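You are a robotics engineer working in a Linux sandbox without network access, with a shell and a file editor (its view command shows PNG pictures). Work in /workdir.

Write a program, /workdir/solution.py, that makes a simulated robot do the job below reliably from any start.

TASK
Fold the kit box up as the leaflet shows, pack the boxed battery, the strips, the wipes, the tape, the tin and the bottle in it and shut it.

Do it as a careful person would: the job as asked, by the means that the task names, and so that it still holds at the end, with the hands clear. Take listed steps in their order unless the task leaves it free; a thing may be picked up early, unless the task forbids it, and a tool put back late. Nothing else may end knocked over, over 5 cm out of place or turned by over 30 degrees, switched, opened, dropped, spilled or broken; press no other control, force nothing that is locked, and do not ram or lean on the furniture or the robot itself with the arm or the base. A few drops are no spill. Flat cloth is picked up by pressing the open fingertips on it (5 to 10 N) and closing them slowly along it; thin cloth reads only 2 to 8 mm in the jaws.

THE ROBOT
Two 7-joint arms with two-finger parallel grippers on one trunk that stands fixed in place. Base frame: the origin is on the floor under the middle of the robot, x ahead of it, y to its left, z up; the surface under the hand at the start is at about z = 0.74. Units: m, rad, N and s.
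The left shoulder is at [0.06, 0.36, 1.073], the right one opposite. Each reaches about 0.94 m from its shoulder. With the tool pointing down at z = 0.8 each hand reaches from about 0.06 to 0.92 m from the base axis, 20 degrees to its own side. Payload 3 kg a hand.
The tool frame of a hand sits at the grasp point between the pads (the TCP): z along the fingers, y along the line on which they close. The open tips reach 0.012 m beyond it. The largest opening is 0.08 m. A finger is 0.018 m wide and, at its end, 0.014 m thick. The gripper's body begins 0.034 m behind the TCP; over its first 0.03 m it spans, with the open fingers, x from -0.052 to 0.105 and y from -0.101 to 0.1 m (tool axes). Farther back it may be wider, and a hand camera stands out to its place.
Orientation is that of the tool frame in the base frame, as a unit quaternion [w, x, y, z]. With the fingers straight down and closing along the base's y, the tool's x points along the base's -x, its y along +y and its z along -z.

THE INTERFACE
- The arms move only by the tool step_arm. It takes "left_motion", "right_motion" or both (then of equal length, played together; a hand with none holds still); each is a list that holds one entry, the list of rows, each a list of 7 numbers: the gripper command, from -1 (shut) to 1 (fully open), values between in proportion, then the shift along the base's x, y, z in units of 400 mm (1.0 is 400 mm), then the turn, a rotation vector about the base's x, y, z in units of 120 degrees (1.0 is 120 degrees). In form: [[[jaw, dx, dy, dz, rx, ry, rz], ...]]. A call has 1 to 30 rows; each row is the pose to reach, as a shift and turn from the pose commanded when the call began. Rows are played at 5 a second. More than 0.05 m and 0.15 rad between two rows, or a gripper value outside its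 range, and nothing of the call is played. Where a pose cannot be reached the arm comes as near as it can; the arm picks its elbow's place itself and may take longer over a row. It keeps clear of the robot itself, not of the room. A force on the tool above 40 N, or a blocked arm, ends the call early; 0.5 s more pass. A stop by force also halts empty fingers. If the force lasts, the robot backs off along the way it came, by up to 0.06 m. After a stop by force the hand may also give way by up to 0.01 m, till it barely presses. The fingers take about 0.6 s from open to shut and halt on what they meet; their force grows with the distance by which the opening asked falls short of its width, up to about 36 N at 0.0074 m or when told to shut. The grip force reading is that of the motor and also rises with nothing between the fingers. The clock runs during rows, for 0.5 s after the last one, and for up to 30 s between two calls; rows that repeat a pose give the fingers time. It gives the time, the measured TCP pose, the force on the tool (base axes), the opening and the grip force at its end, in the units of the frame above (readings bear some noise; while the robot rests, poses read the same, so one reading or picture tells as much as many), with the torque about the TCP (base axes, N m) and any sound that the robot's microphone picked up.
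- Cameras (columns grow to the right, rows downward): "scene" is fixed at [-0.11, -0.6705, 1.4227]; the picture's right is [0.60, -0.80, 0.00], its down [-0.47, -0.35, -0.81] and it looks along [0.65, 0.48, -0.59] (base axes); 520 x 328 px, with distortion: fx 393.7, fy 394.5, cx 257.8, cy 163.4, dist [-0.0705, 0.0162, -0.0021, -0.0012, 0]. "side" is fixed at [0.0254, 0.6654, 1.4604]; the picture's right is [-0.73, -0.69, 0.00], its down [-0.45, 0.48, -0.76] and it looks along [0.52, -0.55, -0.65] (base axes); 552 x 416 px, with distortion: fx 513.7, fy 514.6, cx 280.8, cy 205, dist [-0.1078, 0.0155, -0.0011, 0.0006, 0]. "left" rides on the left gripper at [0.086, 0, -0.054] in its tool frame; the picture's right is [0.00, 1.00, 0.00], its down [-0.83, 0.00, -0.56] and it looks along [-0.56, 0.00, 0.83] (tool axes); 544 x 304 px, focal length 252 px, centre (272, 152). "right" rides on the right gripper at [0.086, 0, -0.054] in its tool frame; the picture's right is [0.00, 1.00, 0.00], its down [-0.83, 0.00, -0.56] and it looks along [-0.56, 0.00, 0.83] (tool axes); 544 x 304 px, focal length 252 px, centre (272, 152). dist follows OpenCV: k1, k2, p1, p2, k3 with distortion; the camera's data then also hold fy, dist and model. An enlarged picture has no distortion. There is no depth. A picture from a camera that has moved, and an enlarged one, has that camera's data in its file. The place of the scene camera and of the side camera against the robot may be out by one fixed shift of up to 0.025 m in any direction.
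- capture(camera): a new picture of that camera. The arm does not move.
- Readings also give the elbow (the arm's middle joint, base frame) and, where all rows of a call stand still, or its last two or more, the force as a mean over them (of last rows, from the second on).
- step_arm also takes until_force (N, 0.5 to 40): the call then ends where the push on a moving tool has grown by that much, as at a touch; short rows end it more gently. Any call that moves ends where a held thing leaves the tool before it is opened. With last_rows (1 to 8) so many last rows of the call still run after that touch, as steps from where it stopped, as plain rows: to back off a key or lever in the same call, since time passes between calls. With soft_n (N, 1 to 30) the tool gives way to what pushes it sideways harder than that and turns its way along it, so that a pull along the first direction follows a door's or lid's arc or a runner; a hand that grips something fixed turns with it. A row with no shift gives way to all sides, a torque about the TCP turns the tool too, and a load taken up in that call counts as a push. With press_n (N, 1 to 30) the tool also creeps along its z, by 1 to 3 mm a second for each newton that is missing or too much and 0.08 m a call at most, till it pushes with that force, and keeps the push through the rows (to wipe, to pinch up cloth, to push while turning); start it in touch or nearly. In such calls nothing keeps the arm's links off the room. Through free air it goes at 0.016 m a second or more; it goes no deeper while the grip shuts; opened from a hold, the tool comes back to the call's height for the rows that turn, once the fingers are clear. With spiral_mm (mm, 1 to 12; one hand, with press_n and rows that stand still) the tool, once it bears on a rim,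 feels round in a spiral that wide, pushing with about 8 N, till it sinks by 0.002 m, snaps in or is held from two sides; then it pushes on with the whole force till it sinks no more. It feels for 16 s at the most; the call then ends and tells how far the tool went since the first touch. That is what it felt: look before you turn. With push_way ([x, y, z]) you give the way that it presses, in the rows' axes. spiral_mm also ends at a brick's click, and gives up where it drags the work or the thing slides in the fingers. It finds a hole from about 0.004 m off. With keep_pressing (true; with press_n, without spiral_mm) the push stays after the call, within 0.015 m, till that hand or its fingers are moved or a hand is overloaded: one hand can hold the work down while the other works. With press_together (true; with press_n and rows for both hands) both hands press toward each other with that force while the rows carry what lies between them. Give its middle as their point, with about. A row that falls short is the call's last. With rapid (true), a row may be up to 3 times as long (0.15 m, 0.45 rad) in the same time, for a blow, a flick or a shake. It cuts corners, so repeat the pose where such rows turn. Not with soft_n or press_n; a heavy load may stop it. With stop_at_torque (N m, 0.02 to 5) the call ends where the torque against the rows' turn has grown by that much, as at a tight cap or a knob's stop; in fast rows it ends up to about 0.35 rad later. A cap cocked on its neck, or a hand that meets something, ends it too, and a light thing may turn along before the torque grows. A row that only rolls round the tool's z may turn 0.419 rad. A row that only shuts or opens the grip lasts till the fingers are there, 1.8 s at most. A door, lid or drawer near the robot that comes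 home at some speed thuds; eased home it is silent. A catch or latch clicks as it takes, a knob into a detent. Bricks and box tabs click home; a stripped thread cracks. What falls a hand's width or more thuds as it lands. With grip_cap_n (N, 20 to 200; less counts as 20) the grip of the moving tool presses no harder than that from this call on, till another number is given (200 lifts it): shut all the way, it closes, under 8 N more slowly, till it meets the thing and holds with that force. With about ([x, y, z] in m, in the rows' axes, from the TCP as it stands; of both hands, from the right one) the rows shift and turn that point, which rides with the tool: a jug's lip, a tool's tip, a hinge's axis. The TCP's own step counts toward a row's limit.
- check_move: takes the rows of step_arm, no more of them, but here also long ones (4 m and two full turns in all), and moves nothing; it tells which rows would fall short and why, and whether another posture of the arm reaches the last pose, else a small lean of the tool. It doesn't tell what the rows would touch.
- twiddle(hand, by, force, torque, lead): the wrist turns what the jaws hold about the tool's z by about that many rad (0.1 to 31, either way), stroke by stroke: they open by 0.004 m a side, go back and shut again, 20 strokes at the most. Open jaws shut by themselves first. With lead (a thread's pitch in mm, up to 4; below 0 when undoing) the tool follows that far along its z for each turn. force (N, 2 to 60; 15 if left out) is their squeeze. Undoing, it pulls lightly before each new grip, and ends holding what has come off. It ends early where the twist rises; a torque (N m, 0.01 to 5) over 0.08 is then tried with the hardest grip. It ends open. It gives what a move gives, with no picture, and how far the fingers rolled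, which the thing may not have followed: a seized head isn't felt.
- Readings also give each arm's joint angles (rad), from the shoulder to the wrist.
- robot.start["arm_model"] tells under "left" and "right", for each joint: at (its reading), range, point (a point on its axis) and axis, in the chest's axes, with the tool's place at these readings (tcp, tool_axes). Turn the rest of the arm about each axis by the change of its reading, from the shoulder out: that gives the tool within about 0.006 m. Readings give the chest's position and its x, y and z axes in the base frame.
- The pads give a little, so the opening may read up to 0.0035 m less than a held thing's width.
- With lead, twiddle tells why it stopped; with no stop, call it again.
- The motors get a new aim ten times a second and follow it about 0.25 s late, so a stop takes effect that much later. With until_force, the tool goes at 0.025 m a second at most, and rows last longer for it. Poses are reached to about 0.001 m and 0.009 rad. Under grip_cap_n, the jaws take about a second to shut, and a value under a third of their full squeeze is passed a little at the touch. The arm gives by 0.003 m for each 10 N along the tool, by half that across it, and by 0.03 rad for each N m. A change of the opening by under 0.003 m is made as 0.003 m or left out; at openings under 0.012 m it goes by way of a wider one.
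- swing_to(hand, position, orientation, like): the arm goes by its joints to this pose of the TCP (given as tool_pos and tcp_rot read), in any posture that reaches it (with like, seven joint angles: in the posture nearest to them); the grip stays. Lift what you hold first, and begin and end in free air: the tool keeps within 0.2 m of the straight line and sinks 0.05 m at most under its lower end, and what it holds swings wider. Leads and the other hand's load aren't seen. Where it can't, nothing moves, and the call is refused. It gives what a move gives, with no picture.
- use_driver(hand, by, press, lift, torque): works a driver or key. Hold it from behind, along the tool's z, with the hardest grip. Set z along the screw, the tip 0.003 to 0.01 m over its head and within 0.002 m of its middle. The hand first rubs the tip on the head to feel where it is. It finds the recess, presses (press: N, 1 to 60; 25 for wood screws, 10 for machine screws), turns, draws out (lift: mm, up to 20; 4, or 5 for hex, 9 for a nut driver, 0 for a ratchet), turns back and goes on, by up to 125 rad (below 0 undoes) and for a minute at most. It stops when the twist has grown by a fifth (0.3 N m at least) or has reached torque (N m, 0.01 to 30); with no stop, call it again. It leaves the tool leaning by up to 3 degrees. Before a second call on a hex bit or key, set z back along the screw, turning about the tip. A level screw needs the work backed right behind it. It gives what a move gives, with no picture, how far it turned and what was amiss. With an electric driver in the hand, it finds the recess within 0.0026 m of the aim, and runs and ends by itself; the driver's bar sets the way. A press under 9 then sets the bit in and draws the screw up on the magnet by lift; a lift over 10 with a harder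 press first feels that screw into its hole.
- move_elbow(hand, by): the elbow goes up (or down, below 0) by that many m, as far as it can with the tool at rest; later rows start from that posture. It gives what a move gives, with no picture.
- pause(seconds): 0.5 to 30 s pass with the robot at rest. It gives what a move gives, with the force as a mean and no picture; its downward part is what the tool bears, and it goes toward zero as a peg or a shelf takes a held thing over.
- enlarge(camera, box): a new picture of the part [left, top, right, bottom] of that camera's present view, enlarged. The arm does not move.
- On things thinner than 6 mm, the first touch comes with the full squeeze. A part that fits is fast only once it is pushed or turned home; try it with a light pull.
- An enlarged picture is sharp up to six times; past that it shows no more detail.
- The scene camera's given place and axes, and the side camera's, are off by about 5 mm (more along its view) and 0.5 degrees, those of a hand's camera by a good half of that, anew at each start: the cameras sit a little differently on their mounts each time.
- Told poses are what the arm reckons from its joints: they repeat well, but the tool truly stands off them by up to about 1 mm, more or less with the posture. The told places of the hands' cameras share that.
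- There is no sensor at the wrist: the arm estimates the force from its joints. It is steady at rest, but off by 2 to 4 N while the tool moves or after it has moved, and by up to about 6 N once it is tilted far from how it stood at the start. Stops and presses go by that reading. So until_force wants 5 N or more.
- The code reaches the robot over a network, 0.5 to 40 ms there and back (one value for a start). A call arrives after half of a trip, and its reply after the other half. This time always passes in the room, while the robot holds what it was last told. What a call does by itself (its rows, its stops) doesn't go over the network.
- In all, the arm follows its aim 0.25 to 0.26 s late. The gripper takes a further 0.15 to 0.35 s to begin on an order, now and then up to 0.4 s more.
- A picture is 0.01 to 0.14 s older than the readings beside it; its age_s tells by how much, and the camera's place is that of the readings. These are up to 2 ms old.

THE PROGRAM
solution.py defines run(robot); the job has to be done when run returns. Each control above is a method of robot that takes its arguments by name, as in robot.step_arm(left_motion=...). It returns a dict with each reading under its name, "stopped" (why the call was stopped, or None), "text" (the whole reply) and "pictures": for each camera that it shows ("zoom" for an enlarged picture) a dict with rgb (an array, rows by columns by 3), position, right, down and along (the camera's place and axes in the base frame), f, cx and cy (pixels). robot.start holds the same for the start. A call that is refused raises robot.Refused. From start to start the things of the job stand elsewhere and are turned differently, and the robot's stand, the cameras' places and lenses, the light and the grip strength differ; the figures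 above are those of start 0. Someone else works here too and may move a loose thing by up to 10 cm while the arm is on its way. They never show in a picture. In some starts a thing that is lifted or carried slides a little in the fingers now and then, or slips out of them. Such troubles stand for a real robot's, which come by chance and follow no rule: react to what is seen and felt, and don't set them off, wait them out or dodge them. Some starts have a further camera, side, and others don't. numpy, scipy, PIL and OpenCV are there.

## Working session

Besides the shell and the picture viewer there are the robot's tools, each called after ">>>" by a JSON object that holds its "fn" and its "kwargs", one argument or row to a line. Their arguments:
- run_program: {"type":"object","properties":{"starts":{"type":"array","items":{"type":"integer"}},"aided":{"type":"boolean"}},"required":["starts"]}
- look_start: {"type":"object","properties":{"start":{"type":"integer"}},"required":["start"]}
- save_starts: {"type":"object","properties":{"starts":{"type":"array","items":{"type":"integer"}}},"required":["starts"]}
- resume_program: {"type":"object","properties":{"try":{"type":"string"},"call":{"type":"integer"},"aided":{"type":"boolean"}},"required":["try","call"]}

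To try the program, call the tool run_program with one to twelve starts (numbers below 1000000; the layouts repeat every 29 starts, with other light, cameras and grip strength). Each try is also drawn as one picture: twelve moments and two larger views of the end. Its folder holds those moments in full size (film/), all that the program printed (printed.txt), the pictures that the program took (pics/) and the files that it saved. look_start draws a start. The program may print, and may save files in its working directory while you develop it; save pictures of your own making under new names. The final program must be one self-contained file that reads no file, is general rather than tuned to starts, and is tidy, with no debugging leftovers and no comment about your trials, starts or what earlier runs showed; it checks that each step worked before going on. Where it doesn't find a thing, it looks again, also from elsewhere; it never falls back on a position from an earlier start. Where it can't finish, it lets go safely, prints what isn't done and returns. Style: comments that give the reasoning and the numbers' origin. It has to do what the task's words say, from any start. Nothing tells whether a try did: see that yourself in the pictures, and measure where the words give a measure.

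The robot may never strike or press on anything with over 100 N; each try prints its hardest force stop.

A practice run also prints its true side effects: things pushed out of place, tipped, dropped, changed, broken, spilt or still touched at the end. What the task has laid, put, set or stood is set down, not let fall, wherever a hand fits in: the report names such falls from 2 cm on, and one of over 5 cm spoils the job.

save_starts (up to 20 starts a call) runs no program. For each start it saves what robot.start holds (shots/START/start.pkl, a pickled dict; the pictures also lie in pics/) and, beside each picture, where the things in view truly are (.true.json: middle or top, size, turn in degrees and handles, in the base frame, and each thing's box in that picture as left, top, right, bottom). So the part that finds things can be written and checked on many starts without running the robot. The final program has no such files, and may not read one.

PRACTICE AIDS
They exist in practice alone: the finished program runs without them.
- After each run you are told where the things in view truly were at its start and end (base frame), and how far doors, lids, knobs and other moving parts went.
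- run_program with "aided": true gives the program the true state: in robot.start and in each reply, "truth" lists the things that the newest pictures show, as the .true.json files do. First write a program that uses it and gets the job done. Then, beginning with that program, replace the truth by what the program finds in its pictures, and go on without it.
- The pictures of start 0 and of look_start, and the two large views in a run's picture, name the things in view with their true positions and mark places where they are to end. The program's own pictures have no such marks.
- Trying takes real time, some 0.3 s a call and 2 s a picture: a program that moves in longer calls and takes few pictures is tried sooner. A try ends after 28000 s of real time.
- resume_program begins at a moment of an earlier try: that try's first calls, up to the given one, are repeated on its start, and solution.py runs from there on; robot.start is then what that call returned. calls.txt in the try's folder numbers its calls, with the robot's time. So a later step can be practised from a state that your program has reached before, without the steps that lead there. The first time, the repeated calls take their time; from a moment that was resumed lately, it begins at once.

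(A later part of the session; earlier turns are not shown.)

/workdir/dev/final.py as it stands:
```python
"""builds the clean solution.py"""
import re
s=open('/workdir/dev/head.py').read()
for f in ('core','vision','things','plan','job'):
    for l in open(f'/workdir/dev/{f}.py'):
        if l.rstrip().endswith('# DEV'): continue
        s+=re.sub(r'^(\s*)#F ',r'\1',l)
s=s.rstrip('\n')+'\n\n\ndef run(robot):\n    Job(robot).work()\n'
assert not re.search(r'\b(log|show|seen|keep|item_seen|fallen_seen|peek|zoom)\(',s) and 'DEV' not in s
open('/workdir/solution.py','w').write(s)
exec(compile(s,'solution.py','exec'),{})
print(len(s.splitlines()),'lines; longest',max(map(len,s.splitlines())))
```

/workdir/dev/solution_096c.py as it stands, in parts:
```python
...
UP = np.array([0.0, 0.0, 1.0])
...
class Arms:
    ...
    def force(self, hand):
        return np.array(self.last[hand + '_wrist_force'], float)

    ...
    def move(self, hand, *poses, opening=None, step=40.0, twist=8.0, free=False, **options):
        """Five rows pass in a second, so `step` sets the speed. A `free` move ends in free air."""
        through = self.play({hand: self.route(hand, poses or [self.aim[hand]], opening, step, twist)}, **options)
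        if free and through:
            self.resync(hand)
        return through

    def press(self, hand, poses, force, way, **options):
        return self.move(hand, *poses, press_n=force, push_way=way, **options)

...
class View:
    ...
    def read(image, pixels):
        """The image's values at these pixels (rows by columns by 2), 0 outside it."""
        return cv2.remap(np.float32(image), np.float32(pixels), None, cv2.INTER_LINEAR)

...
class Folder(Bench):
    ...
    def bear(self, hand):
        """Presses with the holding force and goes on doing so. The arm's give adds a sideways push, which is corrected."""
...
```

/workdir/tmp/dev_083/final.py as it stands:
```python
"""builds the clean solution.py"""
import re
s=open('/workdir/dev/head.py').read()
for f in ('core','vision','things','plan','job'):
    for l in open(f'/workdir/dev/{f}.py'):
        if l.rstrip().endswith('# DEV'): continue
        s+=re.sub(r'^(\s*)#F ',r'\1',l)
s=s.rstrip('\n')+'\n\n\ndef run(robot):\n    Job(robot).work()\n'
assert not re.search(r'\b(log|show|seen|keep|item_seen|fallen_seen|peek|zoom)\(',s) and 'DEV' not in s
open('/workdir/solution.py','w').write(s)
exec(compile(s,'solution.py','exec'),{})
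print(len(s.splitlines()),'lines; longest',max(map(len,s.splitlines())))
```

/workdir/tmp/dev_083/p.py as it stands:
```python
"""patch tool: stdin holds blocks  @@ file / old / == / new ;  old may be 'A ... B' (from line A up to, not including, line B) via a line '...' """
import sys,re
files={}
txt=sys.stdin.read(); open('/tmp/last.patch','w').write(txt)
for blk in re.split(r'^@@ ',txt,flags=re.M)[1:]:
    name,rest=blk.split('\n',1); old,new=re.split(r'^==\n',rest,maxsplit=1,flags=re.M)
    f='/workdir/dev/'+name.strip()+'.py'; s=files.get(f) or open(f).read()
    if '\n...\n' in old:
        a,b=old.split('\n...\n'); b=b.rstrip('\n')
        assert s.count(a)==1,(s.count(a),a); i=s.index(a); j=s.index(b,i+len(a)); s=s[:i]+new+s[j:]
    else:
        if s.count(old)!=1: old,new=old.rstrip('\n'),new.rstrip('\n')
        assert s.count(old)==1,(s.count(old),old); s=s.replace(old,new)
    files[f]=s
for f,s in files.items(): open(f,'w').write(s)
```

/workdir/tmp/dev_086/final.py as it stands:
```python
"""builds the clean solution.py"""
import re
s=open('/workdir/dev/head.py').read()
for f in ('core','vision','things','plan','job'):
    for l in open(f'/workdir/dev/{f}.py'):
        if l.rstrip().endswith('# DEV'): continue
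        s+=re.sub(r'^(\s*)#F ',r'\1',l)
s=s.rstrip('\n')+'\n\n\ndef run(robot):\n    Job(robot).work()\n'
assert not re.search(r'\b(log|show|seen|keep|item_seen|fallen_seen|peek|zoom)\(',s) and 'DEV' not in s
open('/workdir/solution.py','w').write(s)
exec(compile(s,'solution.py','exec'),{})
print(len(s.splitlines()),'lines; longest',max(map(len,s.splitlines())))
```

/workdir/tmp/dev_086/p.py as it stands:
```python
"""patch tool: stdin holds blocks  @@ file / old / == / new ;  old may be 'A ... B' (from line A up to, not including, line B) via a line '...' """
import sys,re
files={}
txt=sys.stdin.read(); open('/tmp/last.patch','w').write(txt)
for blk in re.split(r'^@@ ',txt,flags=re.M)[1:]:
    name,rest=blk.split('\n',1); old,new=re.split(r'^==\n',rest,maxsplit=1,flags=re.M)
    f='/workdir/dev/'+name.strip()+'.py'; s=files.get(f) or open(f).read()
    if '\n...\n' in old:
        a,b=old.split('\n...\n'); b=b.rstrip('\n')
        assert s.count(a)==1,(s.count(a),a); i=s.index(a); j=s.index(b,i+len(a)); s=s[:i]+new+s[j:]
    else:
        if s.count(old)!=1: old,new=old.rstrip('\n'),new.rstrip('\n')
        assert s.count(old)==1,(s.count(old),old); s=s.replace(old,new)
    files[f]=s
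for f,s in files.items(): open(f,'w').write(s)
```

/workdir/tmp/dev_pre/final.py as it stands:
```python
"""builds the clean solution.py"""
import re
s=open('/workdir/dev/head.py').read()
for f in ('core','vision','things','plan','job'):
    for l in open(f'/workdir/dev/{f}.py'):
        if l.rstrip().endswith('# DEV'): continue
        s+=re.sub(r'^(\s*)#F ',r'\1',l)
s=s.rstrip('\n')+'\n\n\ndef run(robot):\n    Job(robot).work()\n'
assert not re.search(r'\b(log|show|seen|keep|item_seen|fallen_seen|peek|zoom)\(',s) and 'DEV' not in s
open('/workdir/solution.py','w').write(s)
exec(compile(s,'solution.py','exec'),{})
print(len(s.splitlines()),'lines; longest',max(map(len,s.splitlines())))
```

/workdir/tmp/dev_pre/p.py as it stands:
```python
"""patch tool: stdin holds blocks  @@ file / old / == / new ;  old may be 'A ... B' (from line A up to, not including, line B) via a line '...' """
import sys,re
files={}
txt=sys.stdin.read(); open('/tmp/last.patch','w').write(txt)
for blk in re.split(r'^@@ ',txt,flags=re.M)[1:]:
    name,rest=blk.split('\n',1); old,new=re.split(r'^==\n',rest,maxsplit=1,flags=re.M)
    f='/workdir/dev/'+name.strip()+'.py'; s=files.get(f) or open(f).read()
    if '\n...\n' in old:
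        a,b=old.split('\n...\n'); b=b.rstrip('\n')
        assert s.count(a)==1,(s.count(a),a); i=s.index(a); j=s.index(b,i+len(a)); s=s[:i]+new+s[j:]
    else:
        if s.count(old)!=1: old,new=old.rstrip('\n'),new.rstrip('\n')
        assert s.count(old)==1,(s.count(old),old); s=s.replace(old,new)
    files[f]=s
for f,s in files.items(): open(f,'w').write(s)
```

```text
truly, at the start (base frame, m): kit box middle [0.551, -0.063, 0.741], turned 169.0 degrees; boxed battery middle [0.583, 0.243, 0.748], turned -140.0 degrees; kit box inside top [0.551, -0.065, 0.743], turned 169.0 degrees; strips middle [0.613, -0.581, 0.748], turned 38.0 degrees; wipes middle [0.726, 0.186, 0.749], turned 84.0 degrees; tape middle [0.68, -0.477, 0.75], turned -35.0 degrees; tin middle [0.483, 0.334, 0.749], turned -157.0 degrees; bottle middle [0.491, -0.485, 0.749], turned 175.0 degrees; kit box right front ear middle [0.445, 0.076, 0.741], turned to -0.0 degrees (shut 90.0, open 0.0); kit box front wall middle [0.574, 0.049, 0.741], turned to -0.0 degrees (shut 90.0, open 0.0); kit box wall top middle [0.58, 0.077, 0.741], turned to -0.0 degrees (shut 90.0, open 0.0); kit box inner wall middle [0.585, 0.104, 0.741], turned to -0.0 degrees (shut 90.0, open 0.0); kit box right side middle [0.422, -0.037, 0.741], turned to 0.0 degrees (shut 90.0, open 0.0); kit box lid middle [0.507, -0.282, 0.741], turned to 0.0 degrees (shut 90.0, open 0.0); kit box lid flap middle [0.486, -0.384, 0.741], turned to 0.0 degrees (shut 90.0, open 0.0); kit box left lid wing middle [0.626, -0.309, 0.741], turned to 0.0 degrees (shut 90.0, open 0.0)
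truly, at the end (base frame, m): kit box middle [0.521, 0.058, 0.741], turned -180.0 degrees; boxed battery middle [0.561, 0.082, 0.751], turned 180.0 degrees; kit box inside top [0.521, 0.057, 0.743], turned -180.0 degrees; strips middle [0.527, 0.017, 0.751], turned 91.0 degrees; wipes middle [0.471, 0.051, 0.752], turned 0.0 degrees; tin middle [0.466, 0.002, 0.752], turned 113.0 degrees; bottle middle [0.581, 0.021, 0.752], turned -90.0 degrees; kit box wall top middle [0.521, 0.144, 0.792], turned to 89.5 degrees (shut 90.0, open 0.0); kit box right front ear middle [0.443, 0.144, 0.767], turned to 89.6 degrees (shut 90.0, open 0.0); kit box lid flap middle [0.521, 0.136, 0.773], turned to 87.9 degrees (shut 90.0, open 0.0); kit box front wall middle [0.521, 0.148, 0.767], turned to 89.4 degrees (shut 90.0, open 0.0); kit box inner wall middle [0.521, 0.141, 0.767], turned to 89.7 degrees (shut 90.0, open 0.0); kit box right lid wing middle [0.421, 0.054, 0.773], turned to 96.0 degrees (shut 90.0, open 0.0); kit box lid middle [0.521, 0.051, 0.793], turned to 91.7 degrees (shut 90.0, open 0.0); kit box right side middle [0.414, 0.058, 0.767], turned to 89.3 degrees (shut 90.0, open 0.0); kit box right back ear middle [0.443, -0.027, 0.767], turned to 90.9 degrees (shut 90.0, open 0.0)
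truly, parts that move: kit box right front ear turns from 90 (shut) to 0 (open) degrees: -0 at the start, -47.6 to 148.4 on the way, 89.6 at the end; kit box front wall turns from 90 (shut) to 0 (open) degrees: -0 at the start, -2.5 to 91.5 on the way, 89.4 at the end; kit box wall top turns from 90 (shut) to 0 (open) degrees: -0 at the start, -0.2 to 97.5 on the way, 89.5 at the end; kit box inner wall turns from 90 (shut) to 0 (open) degrees: -0 at the start, -3.1 to 107 on the way, 89.7 at the end; kit box right side turns from 90 (shut) to 0 (open) degrees: 0 at the start, 0 to 151.6 on the way, 89.3 at the end; kit box lid turns from 90 (shut) to 0 (open) degrees: 0 at the start, -0.2 to 91.7 on the way, 91.7 at the end; kit box lid flap turns from 90 (shut) to 0 (open) degrees: 0 at the start, 0 to 127.4 on the way, 87.9 at the end; kit box left lid wing turns from 90 (shut) to 0 (open) degrees: 0 at the start, 0 to 160 on the way, 94.1 at the end
The box is folded, packed and shut.

start 2034: the program ran to its end; ended at 982 s after 534 calls; force stops 2, the hardest at 40 N; side effects: none; picture: runs/097_start2034/film.png
truly, at the start (base frame, m): kit box middle [0.655, 0.051, 0.741], turned 32.0 degrees; boxed battery middle [0.612, 0.437, 0.748], turned -43.0 degrees; kit box inside top [0.654, 0.052, 0.743], turned 32.0 degrees; strips middle [0.799, -0.278, 0.748], turned -91.0 degrees; wipes middle [0.73, 0.357, 0.749], turned -114.0 degrees; tape middle [0.611, -0.301, 0.75], turned 176.0 degrees; tin middle [0.819, 0.348, 0.749], turned -170.0 degrees; bottle middle [0.569, -0.4, 0.749], turned 76.0 degrees; kit box right lid wing middle [0.64, 0.308, 0.741], turned to 0.0 degrees (shut 90.0, open 0.0); kit box lid middle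 [0.538, 0.241, 0.741], turned to -0.0 degrees (shut 90.0, open 0.0); kit box left front ear middle [0.603, -0.116, 0.741], turned to -0.0 degrees (shut 90.0, open 0.0); kit box lid flap middle [0.484, 0.33, 0.741], turned to 0.0 degrees (shut 90.0, open 0.0); kit box right back ear middle [0.708, 0.217, 0.741], turned to 0.0 degrees (shut 90.0, open 0.0); kit box back wall middle [0.595, 0.148, 0.741], turned to -0.0 degrees (shut 90.0, open 0.0); kit box left side middle [0.543, -0.018, 0.741], turned to 0.0 degrees (shut 90.0, open 0.0); kit box wall top middle [0.73, -0.071, 0.741], turned to -0.0 degrees (shut 90.0, open 0.0)
truly, at the end (base frame, m): kit box middle [0.602, -0.074, 0.741], turned -3.0 degrees; boxed battery middle [0.641, -0.103, 0.751], turned -3.0 degrees; kit box inside top [0.602, -0.072, 0.743], turned -3.0 degrees; strips middle [0.609, -0.034, 0.751], turned -94.0 degrees; wipes middle [0.551, -0.066, 0.752], turned 177.0 degrees; tape middle [0.546, -0.118, 0.753], turned -97.0 degrees; tin middle [0.55, -0.018, 0.752], turned 96.0 degrees; bottle middle [0.662, -0.036, 0.752], turned 87.0 degrees; kit box wall top middle [0.597, -0.16, 0.792], turned to 88.1 degrees (shut 90.0, open 0.0); kit box left front ear middle [0.52, -0.155, 0.767], turned to 89.6 degrees (shut 90.0, open 0.0); kit box lid flap middle [0.597, -0.151, 0.772], turned to 87.8 degrees (shut 90.0, open 0.0); kit box front wall middle [0.597, -0.163, 0.767], turned to 89.4 degrees (shut 90.0, open 0.0); kit box inner wall middle [0.597, -0.156, 0.767], turned to 91.1 degrees (shut 90.0, open 0.0); kit box left lid wing middle [0.502, -0.065, 0.773], turned to 95.6 degrees (shut 90.0, open 0.0); kit box lid middle [0.602, -0.067, 0.792], turned to 91.8 degrees (shut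 90.0, open 0.0); kit box left side middle [0.495, -0.068, 0.767], turned to 89.3 degrees (shut 90.0, open 0.0)
truly, parts that move: kit box right lid wing turns from 90 (shut) to 0 (open) degrees: 0 at the start, 0 to 158.6 on the way, 93.1 at the end; kit box lid turns from 90 (shut) to 0 (open) degrees: -0 at the start, -0.8 to 91.8 on the way, 91.8 at the end; kit box left front ear turns from 90 (shut) to 0 (open) degrees: -0 at the start, -35.9 to 150.9 on the way, 89.6 at the end; kit box lid flap turns from 90 (shut) to 0 (open) degrees: 0 at the start, 0 to 125.5 on the way, 87.8 at the end; kit box right back ear turns from 90 (shut) to 0 (open) degrees: 0 at the start, -7.6 to 157.4 on the way, 91.2 at the end; kit box back wall turns from 90 (shut) to 0 (open) degrees: -0 at the start, -0.4 to 90.6 on the way, 87.6 at the end; kit box left side turns from 90 (shut) to 0 (open) degrees: 0 at the start, 0 to 148.7 on the way, 89.3 at the end; kit box wall top turns from 90 (shut) to 0 (open) degrees: -0 at the start, -0.3 to 97.8 on the way, 88.1 at the end
The box is folded, packed and shut.

start 2037: the program ran to its end; ended at 955 s after 519 calls; force stops 1, the hardest at 40 N; side effects: none; picture: runs/097_start2037/film.png
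truly, at the start (base frame, m): kit box middle [0.634, -0.064, 0.741], turned 12.0 degrees; boxed battery middle [0.499, 0.341, 0.748], turned -179.0 degrees; kit box inside top [0.633, -0.062, 0.743], turned 12.0 degrees; strips middle [0.649, -0.42, 0.748], turned -175.0 degrees; wipes middle [0.85, 0.395, 0.749], turned -130.0 degrees; tape middle [0.473, -0.42, 0.75], turned 83.0 degrees; tin middle [0.625, 0.399, 0.749], turned 147.0 degrees; bottle middle [0.508, -0.31, 0.749], turned 119.0 degrees; kit box left front ear middle [0.528, -0.203, 0.741], turned to -0.0 degrees (shut 90.0, open 0.0); kit box inner wall middle [0.669, -0.231, 0.741], turned to -0.0 degrees (shut 90.0, open 0.0); kit box wall top middle [0.663, -0.204, 0.741], turned to -0.0 degrees (shut 90.0, open 0.0); kit box left side middle [0.505, -0.091, 0.741], turned to 0.0 degrees (shut 90.0, open 0.0); kit box front wall middle [0.657, -0.176, 0.741], turned to -0.0 degrees (shut 90.0, open 0.0); kit box lid flap middle [0.567, 0.257, 0.741], turned to 0.0 degrees (shut 90.0, open 0.0); kit box left lid wing middle [0.469, 0.133, 0.741], turned to 0.0 degrees (shut 90.0, open 0.0); kit box lid middle [0.588, 0.155, 0.741], turned to 0.0 degrees (shut 90.0, open 0.0)
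truly, at the end (base frame, m): kit box middle [0.554, -0.06, 0.741], turned -5.0 degrees; boxed battery middle [0.589, -0.091, 0.751], turned 174.0 degrees; kit box inside top [0.554, -0.058, 0.743], turned -5.0 degrees; strips middle [0.559, -0.018, 0.751], turned -95.0 degrees; wipes middle [0.501, -0.053, 0.752], turned 175.0 degrees; tape middle [0.494, -0.101, 0.753], turned 169.0 degrees; tin middle [0.502, -0.005, 0.752], turned 52.0 degrees; bottle middle [0.614, -0.02, 0.752], turned -94.0 degrees; kit box wall top middle [0.547, -0.145, 0.792], turned to 87.8 degrees (shut 90.0, open 0.0); kit box left front ear middle [0.47, -0.139, 0.767], turned to 89.6 degrees (shut 90.0, open 0.0); kit box lid flap middle [0.548, -0.137, 0.773], turned to 88.2 degrees (shut 90.0, open 0.0); kit box left lid wing middle [0.454, -0.049, 0.773], turned to 95.0 degrees (shut 90.0, open 0.0); kit box front wall middle [0.547, -0.149, 0.767], turned to 89.4 degrees (shut 90.0, open 0.0); kit box inner wall middle [0.548, -0.142, 0.767], turned to 91.3 degrees (shut 90.0, open 0.0); kit box left side middle [0.447, -0.051, 0.767], turned to 89.2 degrees (shut 90.0, open 0.0); kit box lid middle [0.555, -0.053, 0.793], turned to 91.4 degrees (shut 90.0, open 0.0)
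truly, parts that move: kit box left front ear turns from 90 (shut) to 0 (open) degrees: -0 at the start, -38.2 to 152 on the way, 89.6 at the end; kit box inner wall turns from 90 (shut) to 0 (open) degrees: -0 at the start, -3.1 to 111.2 on the way, 91.3 at the end; kit box wall top turns from 90 (shut) to 0 (open) degrees: -0 at the start, -0.3 to 97.7 on the way, 87.8 at the end; kit box left side turns from 90 (shut) to 0 (open) degrees: 0 at the start, 0 to 149.2 on the way, 89.2 at the end; kit box front wall turns from 90 (shut) to 0 (open) degrees: -0 at the start, -1.9 to 91.4 on the way, 89.4 at the end; kit box lid flap turns from 90 (shut) to 0 (open) degrees: 0 at the start, 0 to 126.5 on the way, 88.2 at the end; kit box left lid wing turns from 90 (shut) to 0 (open) degrees: 0 at the start, -0.1 to 161.6 on the way, 95 at the end; kit box lid turns from 90 (shut) to 0 (open) degrees: 0 at the start, -0.2 to 91.4 on the way, 91.4 at the end
The box is folded, packed and shut.
```

```bash
cd /workdir && python3 dev/final.py && for d in runs/097_start*; do echo "== $d"; grep -h "UPSET\|STOP\|splayed\|thud\|count" $d/log.txt | grep -v "row 29 (.*left the tool" | sed 's/the commanded pose.*//; s/(the readings are from af[^[]*//' | cut -c1-190 | awk '/count/{if($1=="count")c=c" "$2$3$4; next}{print} END{print "count:"c}'; done
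```

```text
2258 lines; longest 130
== runs/097_start2019
   #164 STOP stopped in row 3 (left hand): the force on the tool passed its limit at 40 N 
!!!! UPSET Upset('something is in the way under the strips') ['pack', 'put_aside', 'set_down']
count: battery[0.81,0.87] strips[0.88,0.85] wipes[0.86,0.72] tape[0.82,0.53] tin[0.76,0.7] bottle[0.9,0.88]
== runs/097_start2020
   #37 STOP stopped in row 9 (left hand): the force on the tool passed its limit at 40 N 
!!!! UPSET Upset('stopped in row 9 (left hand): the force on the tool passed its limit at 40 N ['fold_side', 'fold_panel', 'press', 'move', 'play']
!!!! UPSET Upset('the fingers have missed the tin') ['pack', 'pick']
count: battery[0.8,0.84] strips[0.78,0.76] wipes[0.68,0.62] tape[0.83,0.84] tin[0.7,0.59] bottle[0.86,0.91]
== runs/097_start2021
count: battery[0.79,0.79] strips[0.91,0.88] wipes[0.87,0.81] tape[0.88,0.87] tin[0.68,0.58] bottle[0.86,0.9]
== runs/097_start2022
   #254 STOP stopped in row 3 (right hand): the force on the tool passed its limit at 40 N 
!!!! UPSET Upset('the near wing did not come up') ['fold_wing', 'fold_panel']
   splayed left [ 0.15  0.6   0.64  2.17 -0.2   0.23 -0.73]
   #431 STOP stopped in row 10 (right hand): the held thing left the tool; 
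!!!! UPSET Upset('stopped in row 10 (right hand): the held thing left the tool; 
count: battery[0.83,0.78] strips[0.79,0.77] wipes[0.84,0.75] tape[0.52,0.69] tin[0.71,0.68] bottle[0.86,0.91]
== runs/097_start2023
   #238 STOP stopped in row 1 (left hand): the held thing left the tool; 
count: battery[0.7,0.81] strips[0.78,0.78] wipes[0.77,0.67] tape[0.56,0.68] tin[0.71,0.63] bottle[0.87,0.92]
== runs/097_start2024
   #257 STOP stopped in row 3 (right hand): the force on the tool passed its limit at 40 N 
!!!! UPSET Upset('the near wing did not come up') ['fold_wing', 'fold_panel']
   splayed left [ 0.28  0.57  0.61  2.21 -0.17  0.18 -0.68]
count: battery[0.72,0.81] strips[0.92,0.86] wipes[0.9,0.76] tape[0.55,0.51] tin[0.72,0.49] bottle[0.9,0.91]
== runs/097_start2025
!!!! UPSET Upset('the fingers have missed the strips') ['pack', 'pick']
count: battery[0.85,0.84] strips[0.91,0.84] wipes[0.88,0.73] tape[0.86,0.86] tin[0.72,0.64] bottle[0.87,0.9]
== runs/097_start2026
count: battery[0.76,0.78] strips[0.78,0.72] wipes[0.75,0.62] tape[0.88,0.8] tin[0.69,0.68] bottle[0.88,0.9]
== runs/097_start2027
count: battery[0.77,0.79] strips[0.81,0.75] wipes[0.88,0.76] tape[0.56,0.57] tin[0.71,0.62] bottle[0.85,0.9]
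== runs/097_start2029
   #463 STOP stopped in row 5 (right hand): the held thing left the tool; 
!!!! UPSET Upset('stopped in row 5 (right hand): the held thing left the tool; 
count: battery[0.77,0.82] strips[0.91,0.84] wipes[0.85,0.73] tape[0.85,0.84] tin[0.72,0.54] bottle[0.86,0.9]
== runs/097_start2034
   #33 STOP stopped in row 3 (right hand): the force on the tool passed its limit at 40 N 
   #36 STOP stopped in row 3 (right hand): the force on the tool passed its limit at 40 N 
!!!! UPSET Upset('stopped in row 3 (right hand): the force on the tool passed its limit at 40 N ['fold_side', 'fold_panel', 'meet_edge', 'press', 'move', 'play']
   splayed right [ 0.2   0.84  0.54  1.69 -0.09  0.44 -0.91]
!!!! UPSET Upset('the far wing did not come up') ['fold_wing', 'fold_panel']
!!!! UPSET Upset('the fingers have missed the wipes') ['pack', 'pick']
count: battery[0.85,0.84] strips[0.87,0.91] wipes[0.62,0.77] tape[0.86,0.89] tin[0.67,0.78] bottle[0.89,0.9]
== runs/097_start2037
   #223 STOP stopped in row 3 (right hand): the force on the tool passed its limit at 40 N 
count: battery[0.89,0.84] strips[0.78,0.79] wipes[0.62,0.7] tape[0.83,0.88] tin[0.7,0.76] bottle[0.8,0.89]
```

```bash
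cd /workdir && sed -n '/==== strips/,/==== wipes/p' runs/097_start2019/log.txt | cut -c1-170 | head -30; for s in 2022 2024; do sed -n '/==== near wing/,/==== far wing/p' runs/097_start$s/log.txt | cut -c1-150 | grep -v "check\|plan" | head -14; done; sed -n '/==== far wing/,/==== back/p' runs/097_start2034/log.txt | cut -c1-150 | grep -v "check\|plan"| head -14; sed -n 943,958p dev/job.py
```

```text
==== strips #351 t=651
aside strips [ 520.         -348.94390278  748.        ] 0
grasp strips [ 692. -349.  748.] 61 cost 4.5 right -119 62 1.3 False
  seen strips [(0.95, [694.0, -347.0, 748.0], 0)] 
#357 gripped: t=664 r(-236.3,387.2,8.9) F(0,-1,-1) op38.7 
!!!! UPSET Upset('something is in the way under the strips') ['pack', 'put_aside', 'set_down']
==== strips #362 t=671
#372 inspect share 0.95 +-0.4 moved [-0.3, -1.0],0.0 
plan [461.  44.] 180 []
aside strips [ 625.         -393.94390278  748.        ] 0
grasp strips [ 690. -345.  748.] 2 cost 7.3 right -178 62 3.2 False
  seen strips [(0.96, [693.0, -346.0, 748.0], 0)] 
#378 gripped: t=701 r(-235.0,387.7,11.8) F(-2,1,-2) op38.7 
#381 set: t=706 r(-167.7,436.8,12.1) F(-2,1,-2) op38.7 
grasp strips [ 625. -394.  748.] 180 cost 0.0 right 180 62 -1.0 True
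  seen strips [(0.96, [625.0, -394.0, 748.0], 0)] 
#389 gripped: t=717 r(-167.8,436.5,7.6) F(-1,-1,-3) op38.8 
#391 check share 0.96 +-0.9 moved [0.1, -1.0],0.1
#396 set: t=728 r(-5.1,40.1,13.8) F(-1,1,-1) op38.5 
  seen strips [(0.89, [465.0, 6.0, 751.0], 0)] 
==== wipes #400 t=732
==== near wing #238 t=429
#247 holding: t=443 l(-82.4,224.2,6.2) F(-1,-0,27) op0.0 
#253 down 2.9: t=449 r(161.8,248.0,0.2) F(1,0,5) op0.0 
   #254 STOP stopped in row 3 (right hand): the force on the tool passed its limit at 40 N (the readings are from after the stop); the commanded pose 
#257 preload: t=454 r(134.8,247.7,0.0) F(4,0,3) op0.0 l(-83.7,224.8,6.9) F(1,-0,4) op0.0 
#258 lifted: t=460 r(48.0,247.1,21.5) F(-0,-1,1) op0.0 
!!!! UPSET Upset('the near wing did not come up') ['fold_wing', 'fold_panel']
==== near wing #258 t=460
#265 inspect share 1.00 +-0.4 moved [-31.4, -5.9],4.2 
#271 pinched: t=481 r(109.3,49.8,22.3) F(-1,-1,0) op2.8 
#272 slid: t=484 r(109.4,49.9,22.5) F(0,-0,-0) op2.8 
#278 inspect share 0.99 +-0.4 moved [0.7, 2.4],-0.5 
#287 holding: t=505 l(-82.1,224.2,6.4) F(-3,1,26) op0.0 
#293 down 2.7: t=512 r(161.9,247.6,-0.1) F(2,-2,7) op0.0 
==== near wing #241 t=444
#250 holding: t=457 l(-81.8,224.4,6.5) F(-3,-0,27) op0.0 
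#256 down 3.6: t=464 r(161.7,247.9,1.2) F(-1,0,0) op0.0 
   #257 STOP stopped in row 3 (right hand): the force on the tool passed its limit at 40 N (the readings are from after the stop); the commanded pose 
#260 preload: t=469 r(132.0,248.5,0.4) F(4,1,1) op0.0 l(-82.2,224.2,7.0) F(-1,0,2) op0.0 
#261 lifted: t=474 r(44.7,248.3,22.0) F(0,1,-1) op0.0 
!!!! UPSET Upset('the near wing did not come up') ['fold_wing', 'fold_panel']
==== near wing #261 t=474
#268 inspect share 0.99 +-0.4 moved [-32.8, -8.9],4.8 
#274 pinched: t=497 r(109.4,50.1,22.5) F(1,-0,2) op2.6 
#275 slid: t=501 r(108.4,50.1,22.8) F(-1,-0,-0) op2.6 
#281 inspect share 0.99 +-0.4 moved [2.0, 1.3],0.2 front=88
#290 holding: t=522 l(-82.3,224.0,6.5) F(-3,2,26) op0.0 
#296 down 3.2: t=529 r(161.3,247.9,0.5) F(0,-2,6) op0.0 
==== far wing #311 t=550
#320 holding: t=563 r(68.4,224.4,6.2) F(6,-2,27) op0.0 
#326 down 2.7: t=571 l(-157.5,248.3,0.8) F(-1,1,-1) op0.0 
#330 preload: t=576 l(-151.7,247.9,3.4) F(-19,-1,-2) op0.0 r(68.5,225.4,6.2) F(6,-2,28) op0.0 
#331 lifted: t=582 l(-115.2,248.3,22.2) F(-2,-0,0) op0.0 
!!!! UPSET Upset('the far wing did not come up') ['fold_wing', 'fold_panel']
==== far wing #331 t=582
#338 inspect share 1.00 +-0.4 moved [0.6, -0.1],0.2 far wing=10
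#347 holding: t=605 r(68.3,223.8,6.2) F(6,-2,28) op0.0 
#351 58: t=613 l(-134.8,274.0,32.1) F(-7,0,-2) op0.0 
#352 folded: t=616 l(-83.1,274.0,11.3) F(0,1,7) op0.0 
#359 inspect share 1.00 +-0.4 moved [1.0, -0.1],-0.1 far wing=94
==== back #359 t=632
    def set_down(self, name, grasp, middle, R, spare):
        """Sets the held item down with its middle at this place, and opens the fingers by `spare`."""
        arms, hand, tilted, anyhow = self.arms, grasp.hand, self.items[name].tilt is not None, self.attempt > 2
        tcp = middle + UP * grasp.rise - R @ TIP
        # The way ends with the item's foot 6 mm above its neighbours' tops, unless it hangs askew or may come to lie on them.
        self.travel(hand, tcp + R @ TIP + UP * (62 if tilted or anyhow else 26), R)
        if not arms.holds(hand):
            raise Upset(f'the {name} slipped from the fingers')
        # An item that has slid in the fingers lands up to 13 mm early. If its place is taken again and again, it goes on
        # top of what lies there: the box has room for two layers.
        if not self.lower(hand, tcp, R, 35 if tilted else 24 if anyhow else 14):
            raise Upset(f'something is in the way under the {name}')
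        show(self, 'set', hand)  # DEV
        short = UP * max(arms.pose(hand)[0][2] - tcp[2], 0)
        middle, tcp = middle + short * (short[2] > 14), tcp + short
        arms.move(hand, opening=min(grasp.width + spare, 80))
```

```bash
cd /workdir; ls; cmp solution.py dev/solution_096c.py && echo same; grep -n "def meet_edge" -A75 dev/job.py
```

```text
dev
pics
runs
shots
solution.py
start0
tmp
same
255:    def meet_edge(self, hand, holder, edge, out, R, part, push):
256-        """Sets the side of the shut fingers against a flat panel's edge, hard enough to lift it by friction.
257-
258-        Answers with the fingertips' height: 2.2 mm under the card's top, which keeps them 0.8 mm off the table.
259-        """
260-        arms, at, o = self.arms, self.box.pose, heading(out)
261-        # The arm's height is unsure by 1 mm and the card is 3 mm thick, so its top is felt first, where table bears it.
262-        # Well beyond the table's edge there is no need: the finger may go below the card there.
263-        borne = self.on_table(self.box.point(edge))
264-        overhang = borne < -15
265-        gauge = edge - o * (-12 if overhang else 9 + np.clip(4 - borne, 0, 20))
266-        # The hand goes across low down, where its wrist passes under the other arm.
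267-        p, Q = self.tip(hand, part)
268-        arms.go({hand: [at([p[0], p[1], 30], Q, part), at(gauge + UP * 30, R, part)]})
269-        self.descend(hand, gauge + UP * 7, R, part)
270-        top = 0 if overhang else self.touch(hand, gauge + UP * CARD, R, part)
271-        arms.move(hand, at(gauge + UP * (top + 3), R, part), at(edge + o * 5 + UP * (top + 3), R, part), step=8)
272-        arms.move(hand, *[at(edge + o * 5 + UP * (top - d), R, part) for d in (0, 1, 1.6, 2.2)], may_stop=True)
273-        show(self, f'down {top:.1f}', hand)  # DEV
274-        # A stop by force ends the holder's press.
275-        if arms.force(holder)[2] < -0.5 * self.holding[2]:
276-            self.bear(holder)
277-        arms.move(hand, at(edge - o * 0.5 + UP * (top - 2.2), R, part), step=2, may_stop=True)
278-        # The press overshoots by a share of what is missing, so it is built up in steps.
279-        for force in np.linspace(8, push, 2 + (push > 15)):
280-            arms.press(hand, [arms.aim[hand]] * 4, force, self.box.way(-o))
281-        show(self, 'preload', hand, holder)  # DEV
282-        return top - 2.2
283-
284-    def fold_panel(self, name, hand, holder, crease, aside, length, camera, angle, lean=0):
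285-        """Lifts a flat panel by its edge and pushes it over to `angle`; held there for 6 s, it stays at 0.6 of that.
286-
287-        The hard pushes go through `crease`, in line with the holder, or they would spin the box. The last part is
288-        done `aside` from there, where the two hands can pass each other.
289-        """
290-        arms, at, out = self.arms, self.box.pose, PANELS[name][2]
291-        crease, o, R, way = np.r_[crease, 0.0], heading(out), attitude(camera), self.box.way(-heading(out))
292-        # `part` is the middle of the fingertips' edge that faces the panel.
293-        part, now = TIP + np.array([9, 13, 0]) * np.round(R.T @ -o), self.folds.get(name, 0)
294-
295-        def rise(p, a, start):
296-            return at(p + UP * length * (sin(a) - sin(start)) - o * length * (cos(start) - cos(a)), R, part)
297-
298-        if now < 9:
299-            # The crease takes up to 6.5 N at the edge, and friction gives half of the push. That carries the edge to
300-            # 32 degrees, from where it springs back to 12: high enough for the finger's side to get under it.
301-            push = 22 if name == 'flap' else 16 if name == 'near wing' else 20
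302-            low = self.meet_edge(hand, holder, crease + o * length, out, R, part, push)
303-            p = self.tip(hand, part)[0]
304-            arms.press(hand, [rise(p, a, 0) for a in [*np.arange(1, 10, 1.25), *range(10, 33, 2)] + [32] * 6], push, way)
305-            show(self, 'lifted', hand)  # DEV
306-            # Where the finger has ended tells how far the box has given way; with no edge to meet, it runs on.
307-            q = self.box.unpose(arms.pose(hand), part)[0]
308-            give = (q - crease) @ o - np.sqrt(max(length ** 2 - (q[2] - low) ** 2, 0))
309-            if abs(give) > 14:
310-                raise Upset(f'the {name} did not come up')
311-            crease, now = crease + o * (give + 1), 12
312-            clear = crease + o * (length + 7) + UP * (q[2] + 8)
313-            arms.move(hand, *[at(p, R, part) for p in (q + o * 3 + UP * 8, clear, clear + aside)], step=20, free=True)
314-        else:
315-            self.hover({hand: (crease + aside + o * (length * cos(min(now, 85)) + 22), R, 0)}, 60)
316-        crease = crease + aside
317-        p = crease + o * (length * cos(min(now, 85)) + 3.5) + UP * max(2.5, length * sin(now) - 12)
318-        arms.move(hand, at(p + o * 3, R, part), at(p, R, part), step=15, may_stop=True)
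319-        if now < 50:
320-            # Below 60 degrees a level push would jam, so the finger keeps rising along the edge's arc.
321-            arms.press(hand, [rise(p, a, now) for a in [now] * 5 + [*np.arange(now + 2, 61, 3)]], 10, way)
322-        show(self, '58', hand)  # DEV
323-        # Up to the vertical the edge rests on the finger's side; beyond it the finger's corner bears 12 mm from the edge.
324-        r = length - 12
325-        arc = [at(crease + o * (length * cos(a) + 1.5) + UP * (length * sin(a) - 11.5), R, part)
326-               for a in (68, 76, 84) if a > now - 4]
327-        over = [at(crease + o * (r * cos(a) + 1.5 * sin(a)) + UP * (1.5 + r * sin(a) - 1.5 * cos(a)),
328-                   attitude(camera, lean * min(1, (a - 92) / 40), out), part)
329-                for a in np.linspace(92, angle, int((angle - 92) / 8) + 1)]
330-        arms.move(hand, *arc, *over)
```

```bash
cd /workdir; sed -n 150,256p dev/job.py
```

```text
            fits, place = [], self.box
            for guess in guesses or ({},):
                folds = {**self.folds, **guess}
                for span in spans:
                    place = search_box(views, place, folds, place.yaw + np.linspace(-span, span, 17))
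                fits.append(fit_box(views, place, folds, slack))
            fit = min(fits, key=lambda f: f.misfit)
            seen(self, 'inspect', fit, views)  # DEV
            if fit.share > 0.8 and fit.unsure < 1.5:
                self.settle(fit.place)
                self.folds.update({name: fit.folds[name] for name in unsure})
                self.find_items(views, self.loose(), 130)
                return views
        raise Upset('the box is not seen as it should be')

    def check(self, *hands):
        """A look from where the hands are now, to be sure that the box still lies there, and to the millimetre.

        From close by, shadows and the hands hide part of the outline; a box that has moved leaves hardly any of it.
        """
        views = [self.view(hand) for hand in hands or HANDS]
        fit = fit_box(views, self.box, self.folds, dict.fromkeys(self.folds, 1), reaches=(12, 6, 4, 3), off=3)
        seen(self, 'check', fit, views)  # DEV
        if fit.share < (0.4 if self.attempt else 0.55):
            raise Upset('the box has moved')
        self.settle(fit.place)

    def tip(self, hand, part=TIP):
        return self.box.unpose(self.arms.aim[hand], part)

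    def top(self):
        """The height of the box's highest point, with the walls' 53 mm as the least."""
        return max(53, box_points(self.box, self.folds)[:, 2].max() - TABLE)

    def lift(self, hand, height=90):
        p, R = self.tip(hand)
        self.arms.move(hand, self.box.pose([p[0], p[1], max(p[2], height)], R), free=True)

    def hover(self, goals, height=None):
        """Brings each hand over its goal (place, attitude, opening), by way of a height that clears the box."""
        ways, height = {}, height or self.top() + 37
        for hand, (p, R, opening) in goals.items():
            q, Q = self.tip(hand)
            ways[hand] = [self.box.pose([q[0], q[1], max(q[2], height)], Q), self.box.pose([p[0], p[1], height], R) + (opening,)]
        self.arms.go(ways)

    def descend(self, hand, p, R, part=TIP):
        """At 90 mm/s, so that meeting something unforeseen ends in a moderate force."""
        self.arms.move(hand, self.box.pose(p, R, part), step=18, free=True)


# ---------------------------------------------------------------- folding

def on_chain(front, top, inner, r):
    """The point on the inner wall's outside that lies r from its crease, with the three creases at these angles."""
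    slope = front + top + inner
    return [0, -89, 1.5] + (50 * along(front) + 7 * along(front + top) + r * along(slope) + 1.5 * along(slope - 90)) * (1, -1, 1)


class Folder(Bench):
    """The steps of the leaflet. Card grips the fingers with 0.55 of the push, and a crease gives at 0.2 to 0.3 N m."""

    def touch(self, hand, p, R, part=TIP):
        """Feels down for the card at p and answers with its height. The force reading may jump as a move begins."""
        for _ in range(3):
            through = self.arms.move(hand, self.box.pose(p - UP * 3, R, part), step=1.5, until_force=7, may_stop=True)
            height = self.box.unpose(self.arms.pose(hand), part)[0][2]
            if through or height < p[2] + 1.5:
                break
        if abs(height - p[2]) > 3:
            raise Upset('the card is not felt where it should be')
        self.arms.aim[hand] = self.box.pose([p[0], p[1], height], R, part)
        return height

    def bear(self, hand):
        """Presses with the holding force and goes on doing so. The arm's give adds a sideways push, which is corrected."""
        arms = self.arms
        for share in (0, 1, 1):
            p, R = arms.aim[hand]
            # Sideways, the force changes by about 3 N for each mm.
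            shift = share * np.clip((arms.force(hand) + self.holding) * [1, 1, 0] / 3, -5, 5)
            arms.press(hand, [(p + shift, R)] * 3, -self.holding[2], [0, 0, -1], keep_pressing=True, may_stop=True)

    def hold_for(self, holder, u, v, R, force, hand, p, Q, opening=0):
        """One hand pins the card to the table with its shut fingers, while the other waits over its work at p.

        It presses somewhat harder than the other will push, and leans away from it to leave it room.
        """
        self.hover({holder: ((u, v), R, 0), hand: (p, Q, opening)})
        self.check()
        self.hover({holder: ((u, v), R, 0)})
        if holder == self.F and v > 139:
            # On the lid, F reaches across the box, and its forearm stands close beside B's.
            self.arms.splay(holder)
        # Leaning, the shut fingers (18 by 26 mm) touch with a corner.
        spot = np.array([u, v, CARD + (block((-9, 9), (-13, 13), (0,)) @ R[2]).max()])
        self.descend(holder, spot + UP * 5, R)
        self.touch(holder, spot, R)
        # The table's friction alone would not bear the work's push, so the holder also pushes toward the other hand.
        toward = heading(90 * round(bearing(np.array(p[:2]) - (u, v)) / 90))
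        self.holding = force * (self.box.axes @ toward / 5 - UP)
        self.bear(holder)
        show(self, 'holding', holder)  # DEV
        self.check(hand)

    def meet_edge(self, hand, holder, edge, out, R, part, push):
        """Sets the side of the shut fingers against a flat panel's edge, hard enough to lift it by friction.
```

```bash
cd /workdir; grep -n "def move" -A60 dev/core.py | head -150
```

```text
266:    def move(self, hand, *poses, opening=None, step=40.0, twist=8.0, free=False, **options):
267-        """Five rows pass in a second, so `step` sets the speed. A `free` move ends in free air."""
268-        through = self.play({hand: self.route(hand, poses or [self.aim[hand]], opening, step, twist)}, **options)
269-        if free and through:
270-            self.resync(hand)
271-        return through
272-
273-    def press(self, hand, poses, force, way, **options):
274-        return self.move(hand, *poses, press_n=force, push_way=way, **options)
275-
276-    def go(self, poses, **options):
277-        """Moves through free air with one hand or both, and stands still long enough for a sharp picture."""
278-        self.play({hand: self.route(hand, way + way[-1:] * 2, margin=20) for hand, way in poses.items()}, **options)
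279-        for hand in poses:
280-            self.resync(hand)
281-
282-    def resync(self, hand):
283-        """In free air the tool stands where it is commanded, which a press or a stop has left unknown."""
284-        if hand in self.unsure or np.linalg.norm(self.pose(hand)[0] - self.aim[hand][0]) > 1.5:
285-            self.aim[hand] = self.pose(hand)
286-            self.unsure.discard(hand)
287-
288-    def swing(self, hand, pose, like=(0.6, -0.3, 0, 2.5, 0, 1.0, 0.6)):
289-        """By the joints to this pose, if there is a way, in the posture nearest to `like` (rad): as given, elbow up."""
290-        x, y, z, w = Rotation.from_matrix(pose[1]).as_quat().tolist()
291-        joints = self.joints(hand)  # DEV
292-        with contextlib.suppress(self.robot.Refused):
293-            self.last = self.robot.swing_to(hand=hand, position=(pose[0] / 1000).tolist(), orientation=[w, x, y, z],
294-                                            like=list(like))
295-            log('   swung', hand, np.round(joints, 1), np.round(self.joints(hand), 1))  # DEV
296-            self.aim[hand] = self.pose(hand)
297-
298-    def unwind(self, hand):
299-        """Near the trunk the shoulder's first and third joints wind up against each other, which costs reach later."""
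300-        if abs(self.joints(hand)[2]) > 0.7:
301-            self.swing(hand, self.pose(hand))
302-
303-    def splay(self, hand):
304-        """Lowers the elbow outward, with the tool at rest, until joint 5 has turned the forearm's bulge off the other arm."""
305-        for _ in range(4):
306-            # With joint 3 below zero, the elbow stands inward of its highest place and would go down on that side.
307-            if self.joints(hand)[4] > 0.1 and self.joints(hand)[2] > 0:
308-                self.last = self.robot.move_elbow(hand=hand, by=-0.015)
309-                log('   splayed', hand, np.round(self.joints(hand), 2))  # DEV
310-
311-    def pause(self, seconds):
312-        self.last = self.robot.pause(seconds=seconds)
```

```bash
cd /workdir; python3 dev/p.py <<'E'
@@ job
        # A stop by force ends the holder's press.
        if arms.force(holder)[2] < -0.5 * self.holding[2]:
            self.bear(holder)
        arms.move(hand, at(edge - o * 0.5 + UP * (top - 2.2), R, part), step=2, may_stop=True)
==
        arms.move(hand, at(edge - o * 0.5 + UP * (top - 2.2), R, part), step=2, may_stop=True)
        # A stop by force in either move ends the holder's press.
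        if arms.force(holder)[2] < -0.5 * self.holding[2]:
            self.bear(holder)
E
python3 dev/final.py; diff solution.py dev/solution_096c.py; python3 -m pyflakes solution.py 2>/dev/null | head; python3 -c "import ast;ast.parse(open('solution.py').read())"; cp solution.py dev/solution_098c.py
```

```text
2258 lines; longest 130
1305,1306c1305
<         arms.move(hand, at(edge - o * 0.5 + UP * (top - 2.2), R, part), step=2, may_stop=True)
<         # A stop by force in either move ends the holder's press.
---
>         # A stop by force ends the holder's press.
1308a1308
>         arms.move(hand, at(edge - o * 0.5 + UP * (top - 2.2), R, part), step=2, may_stop=True)
```

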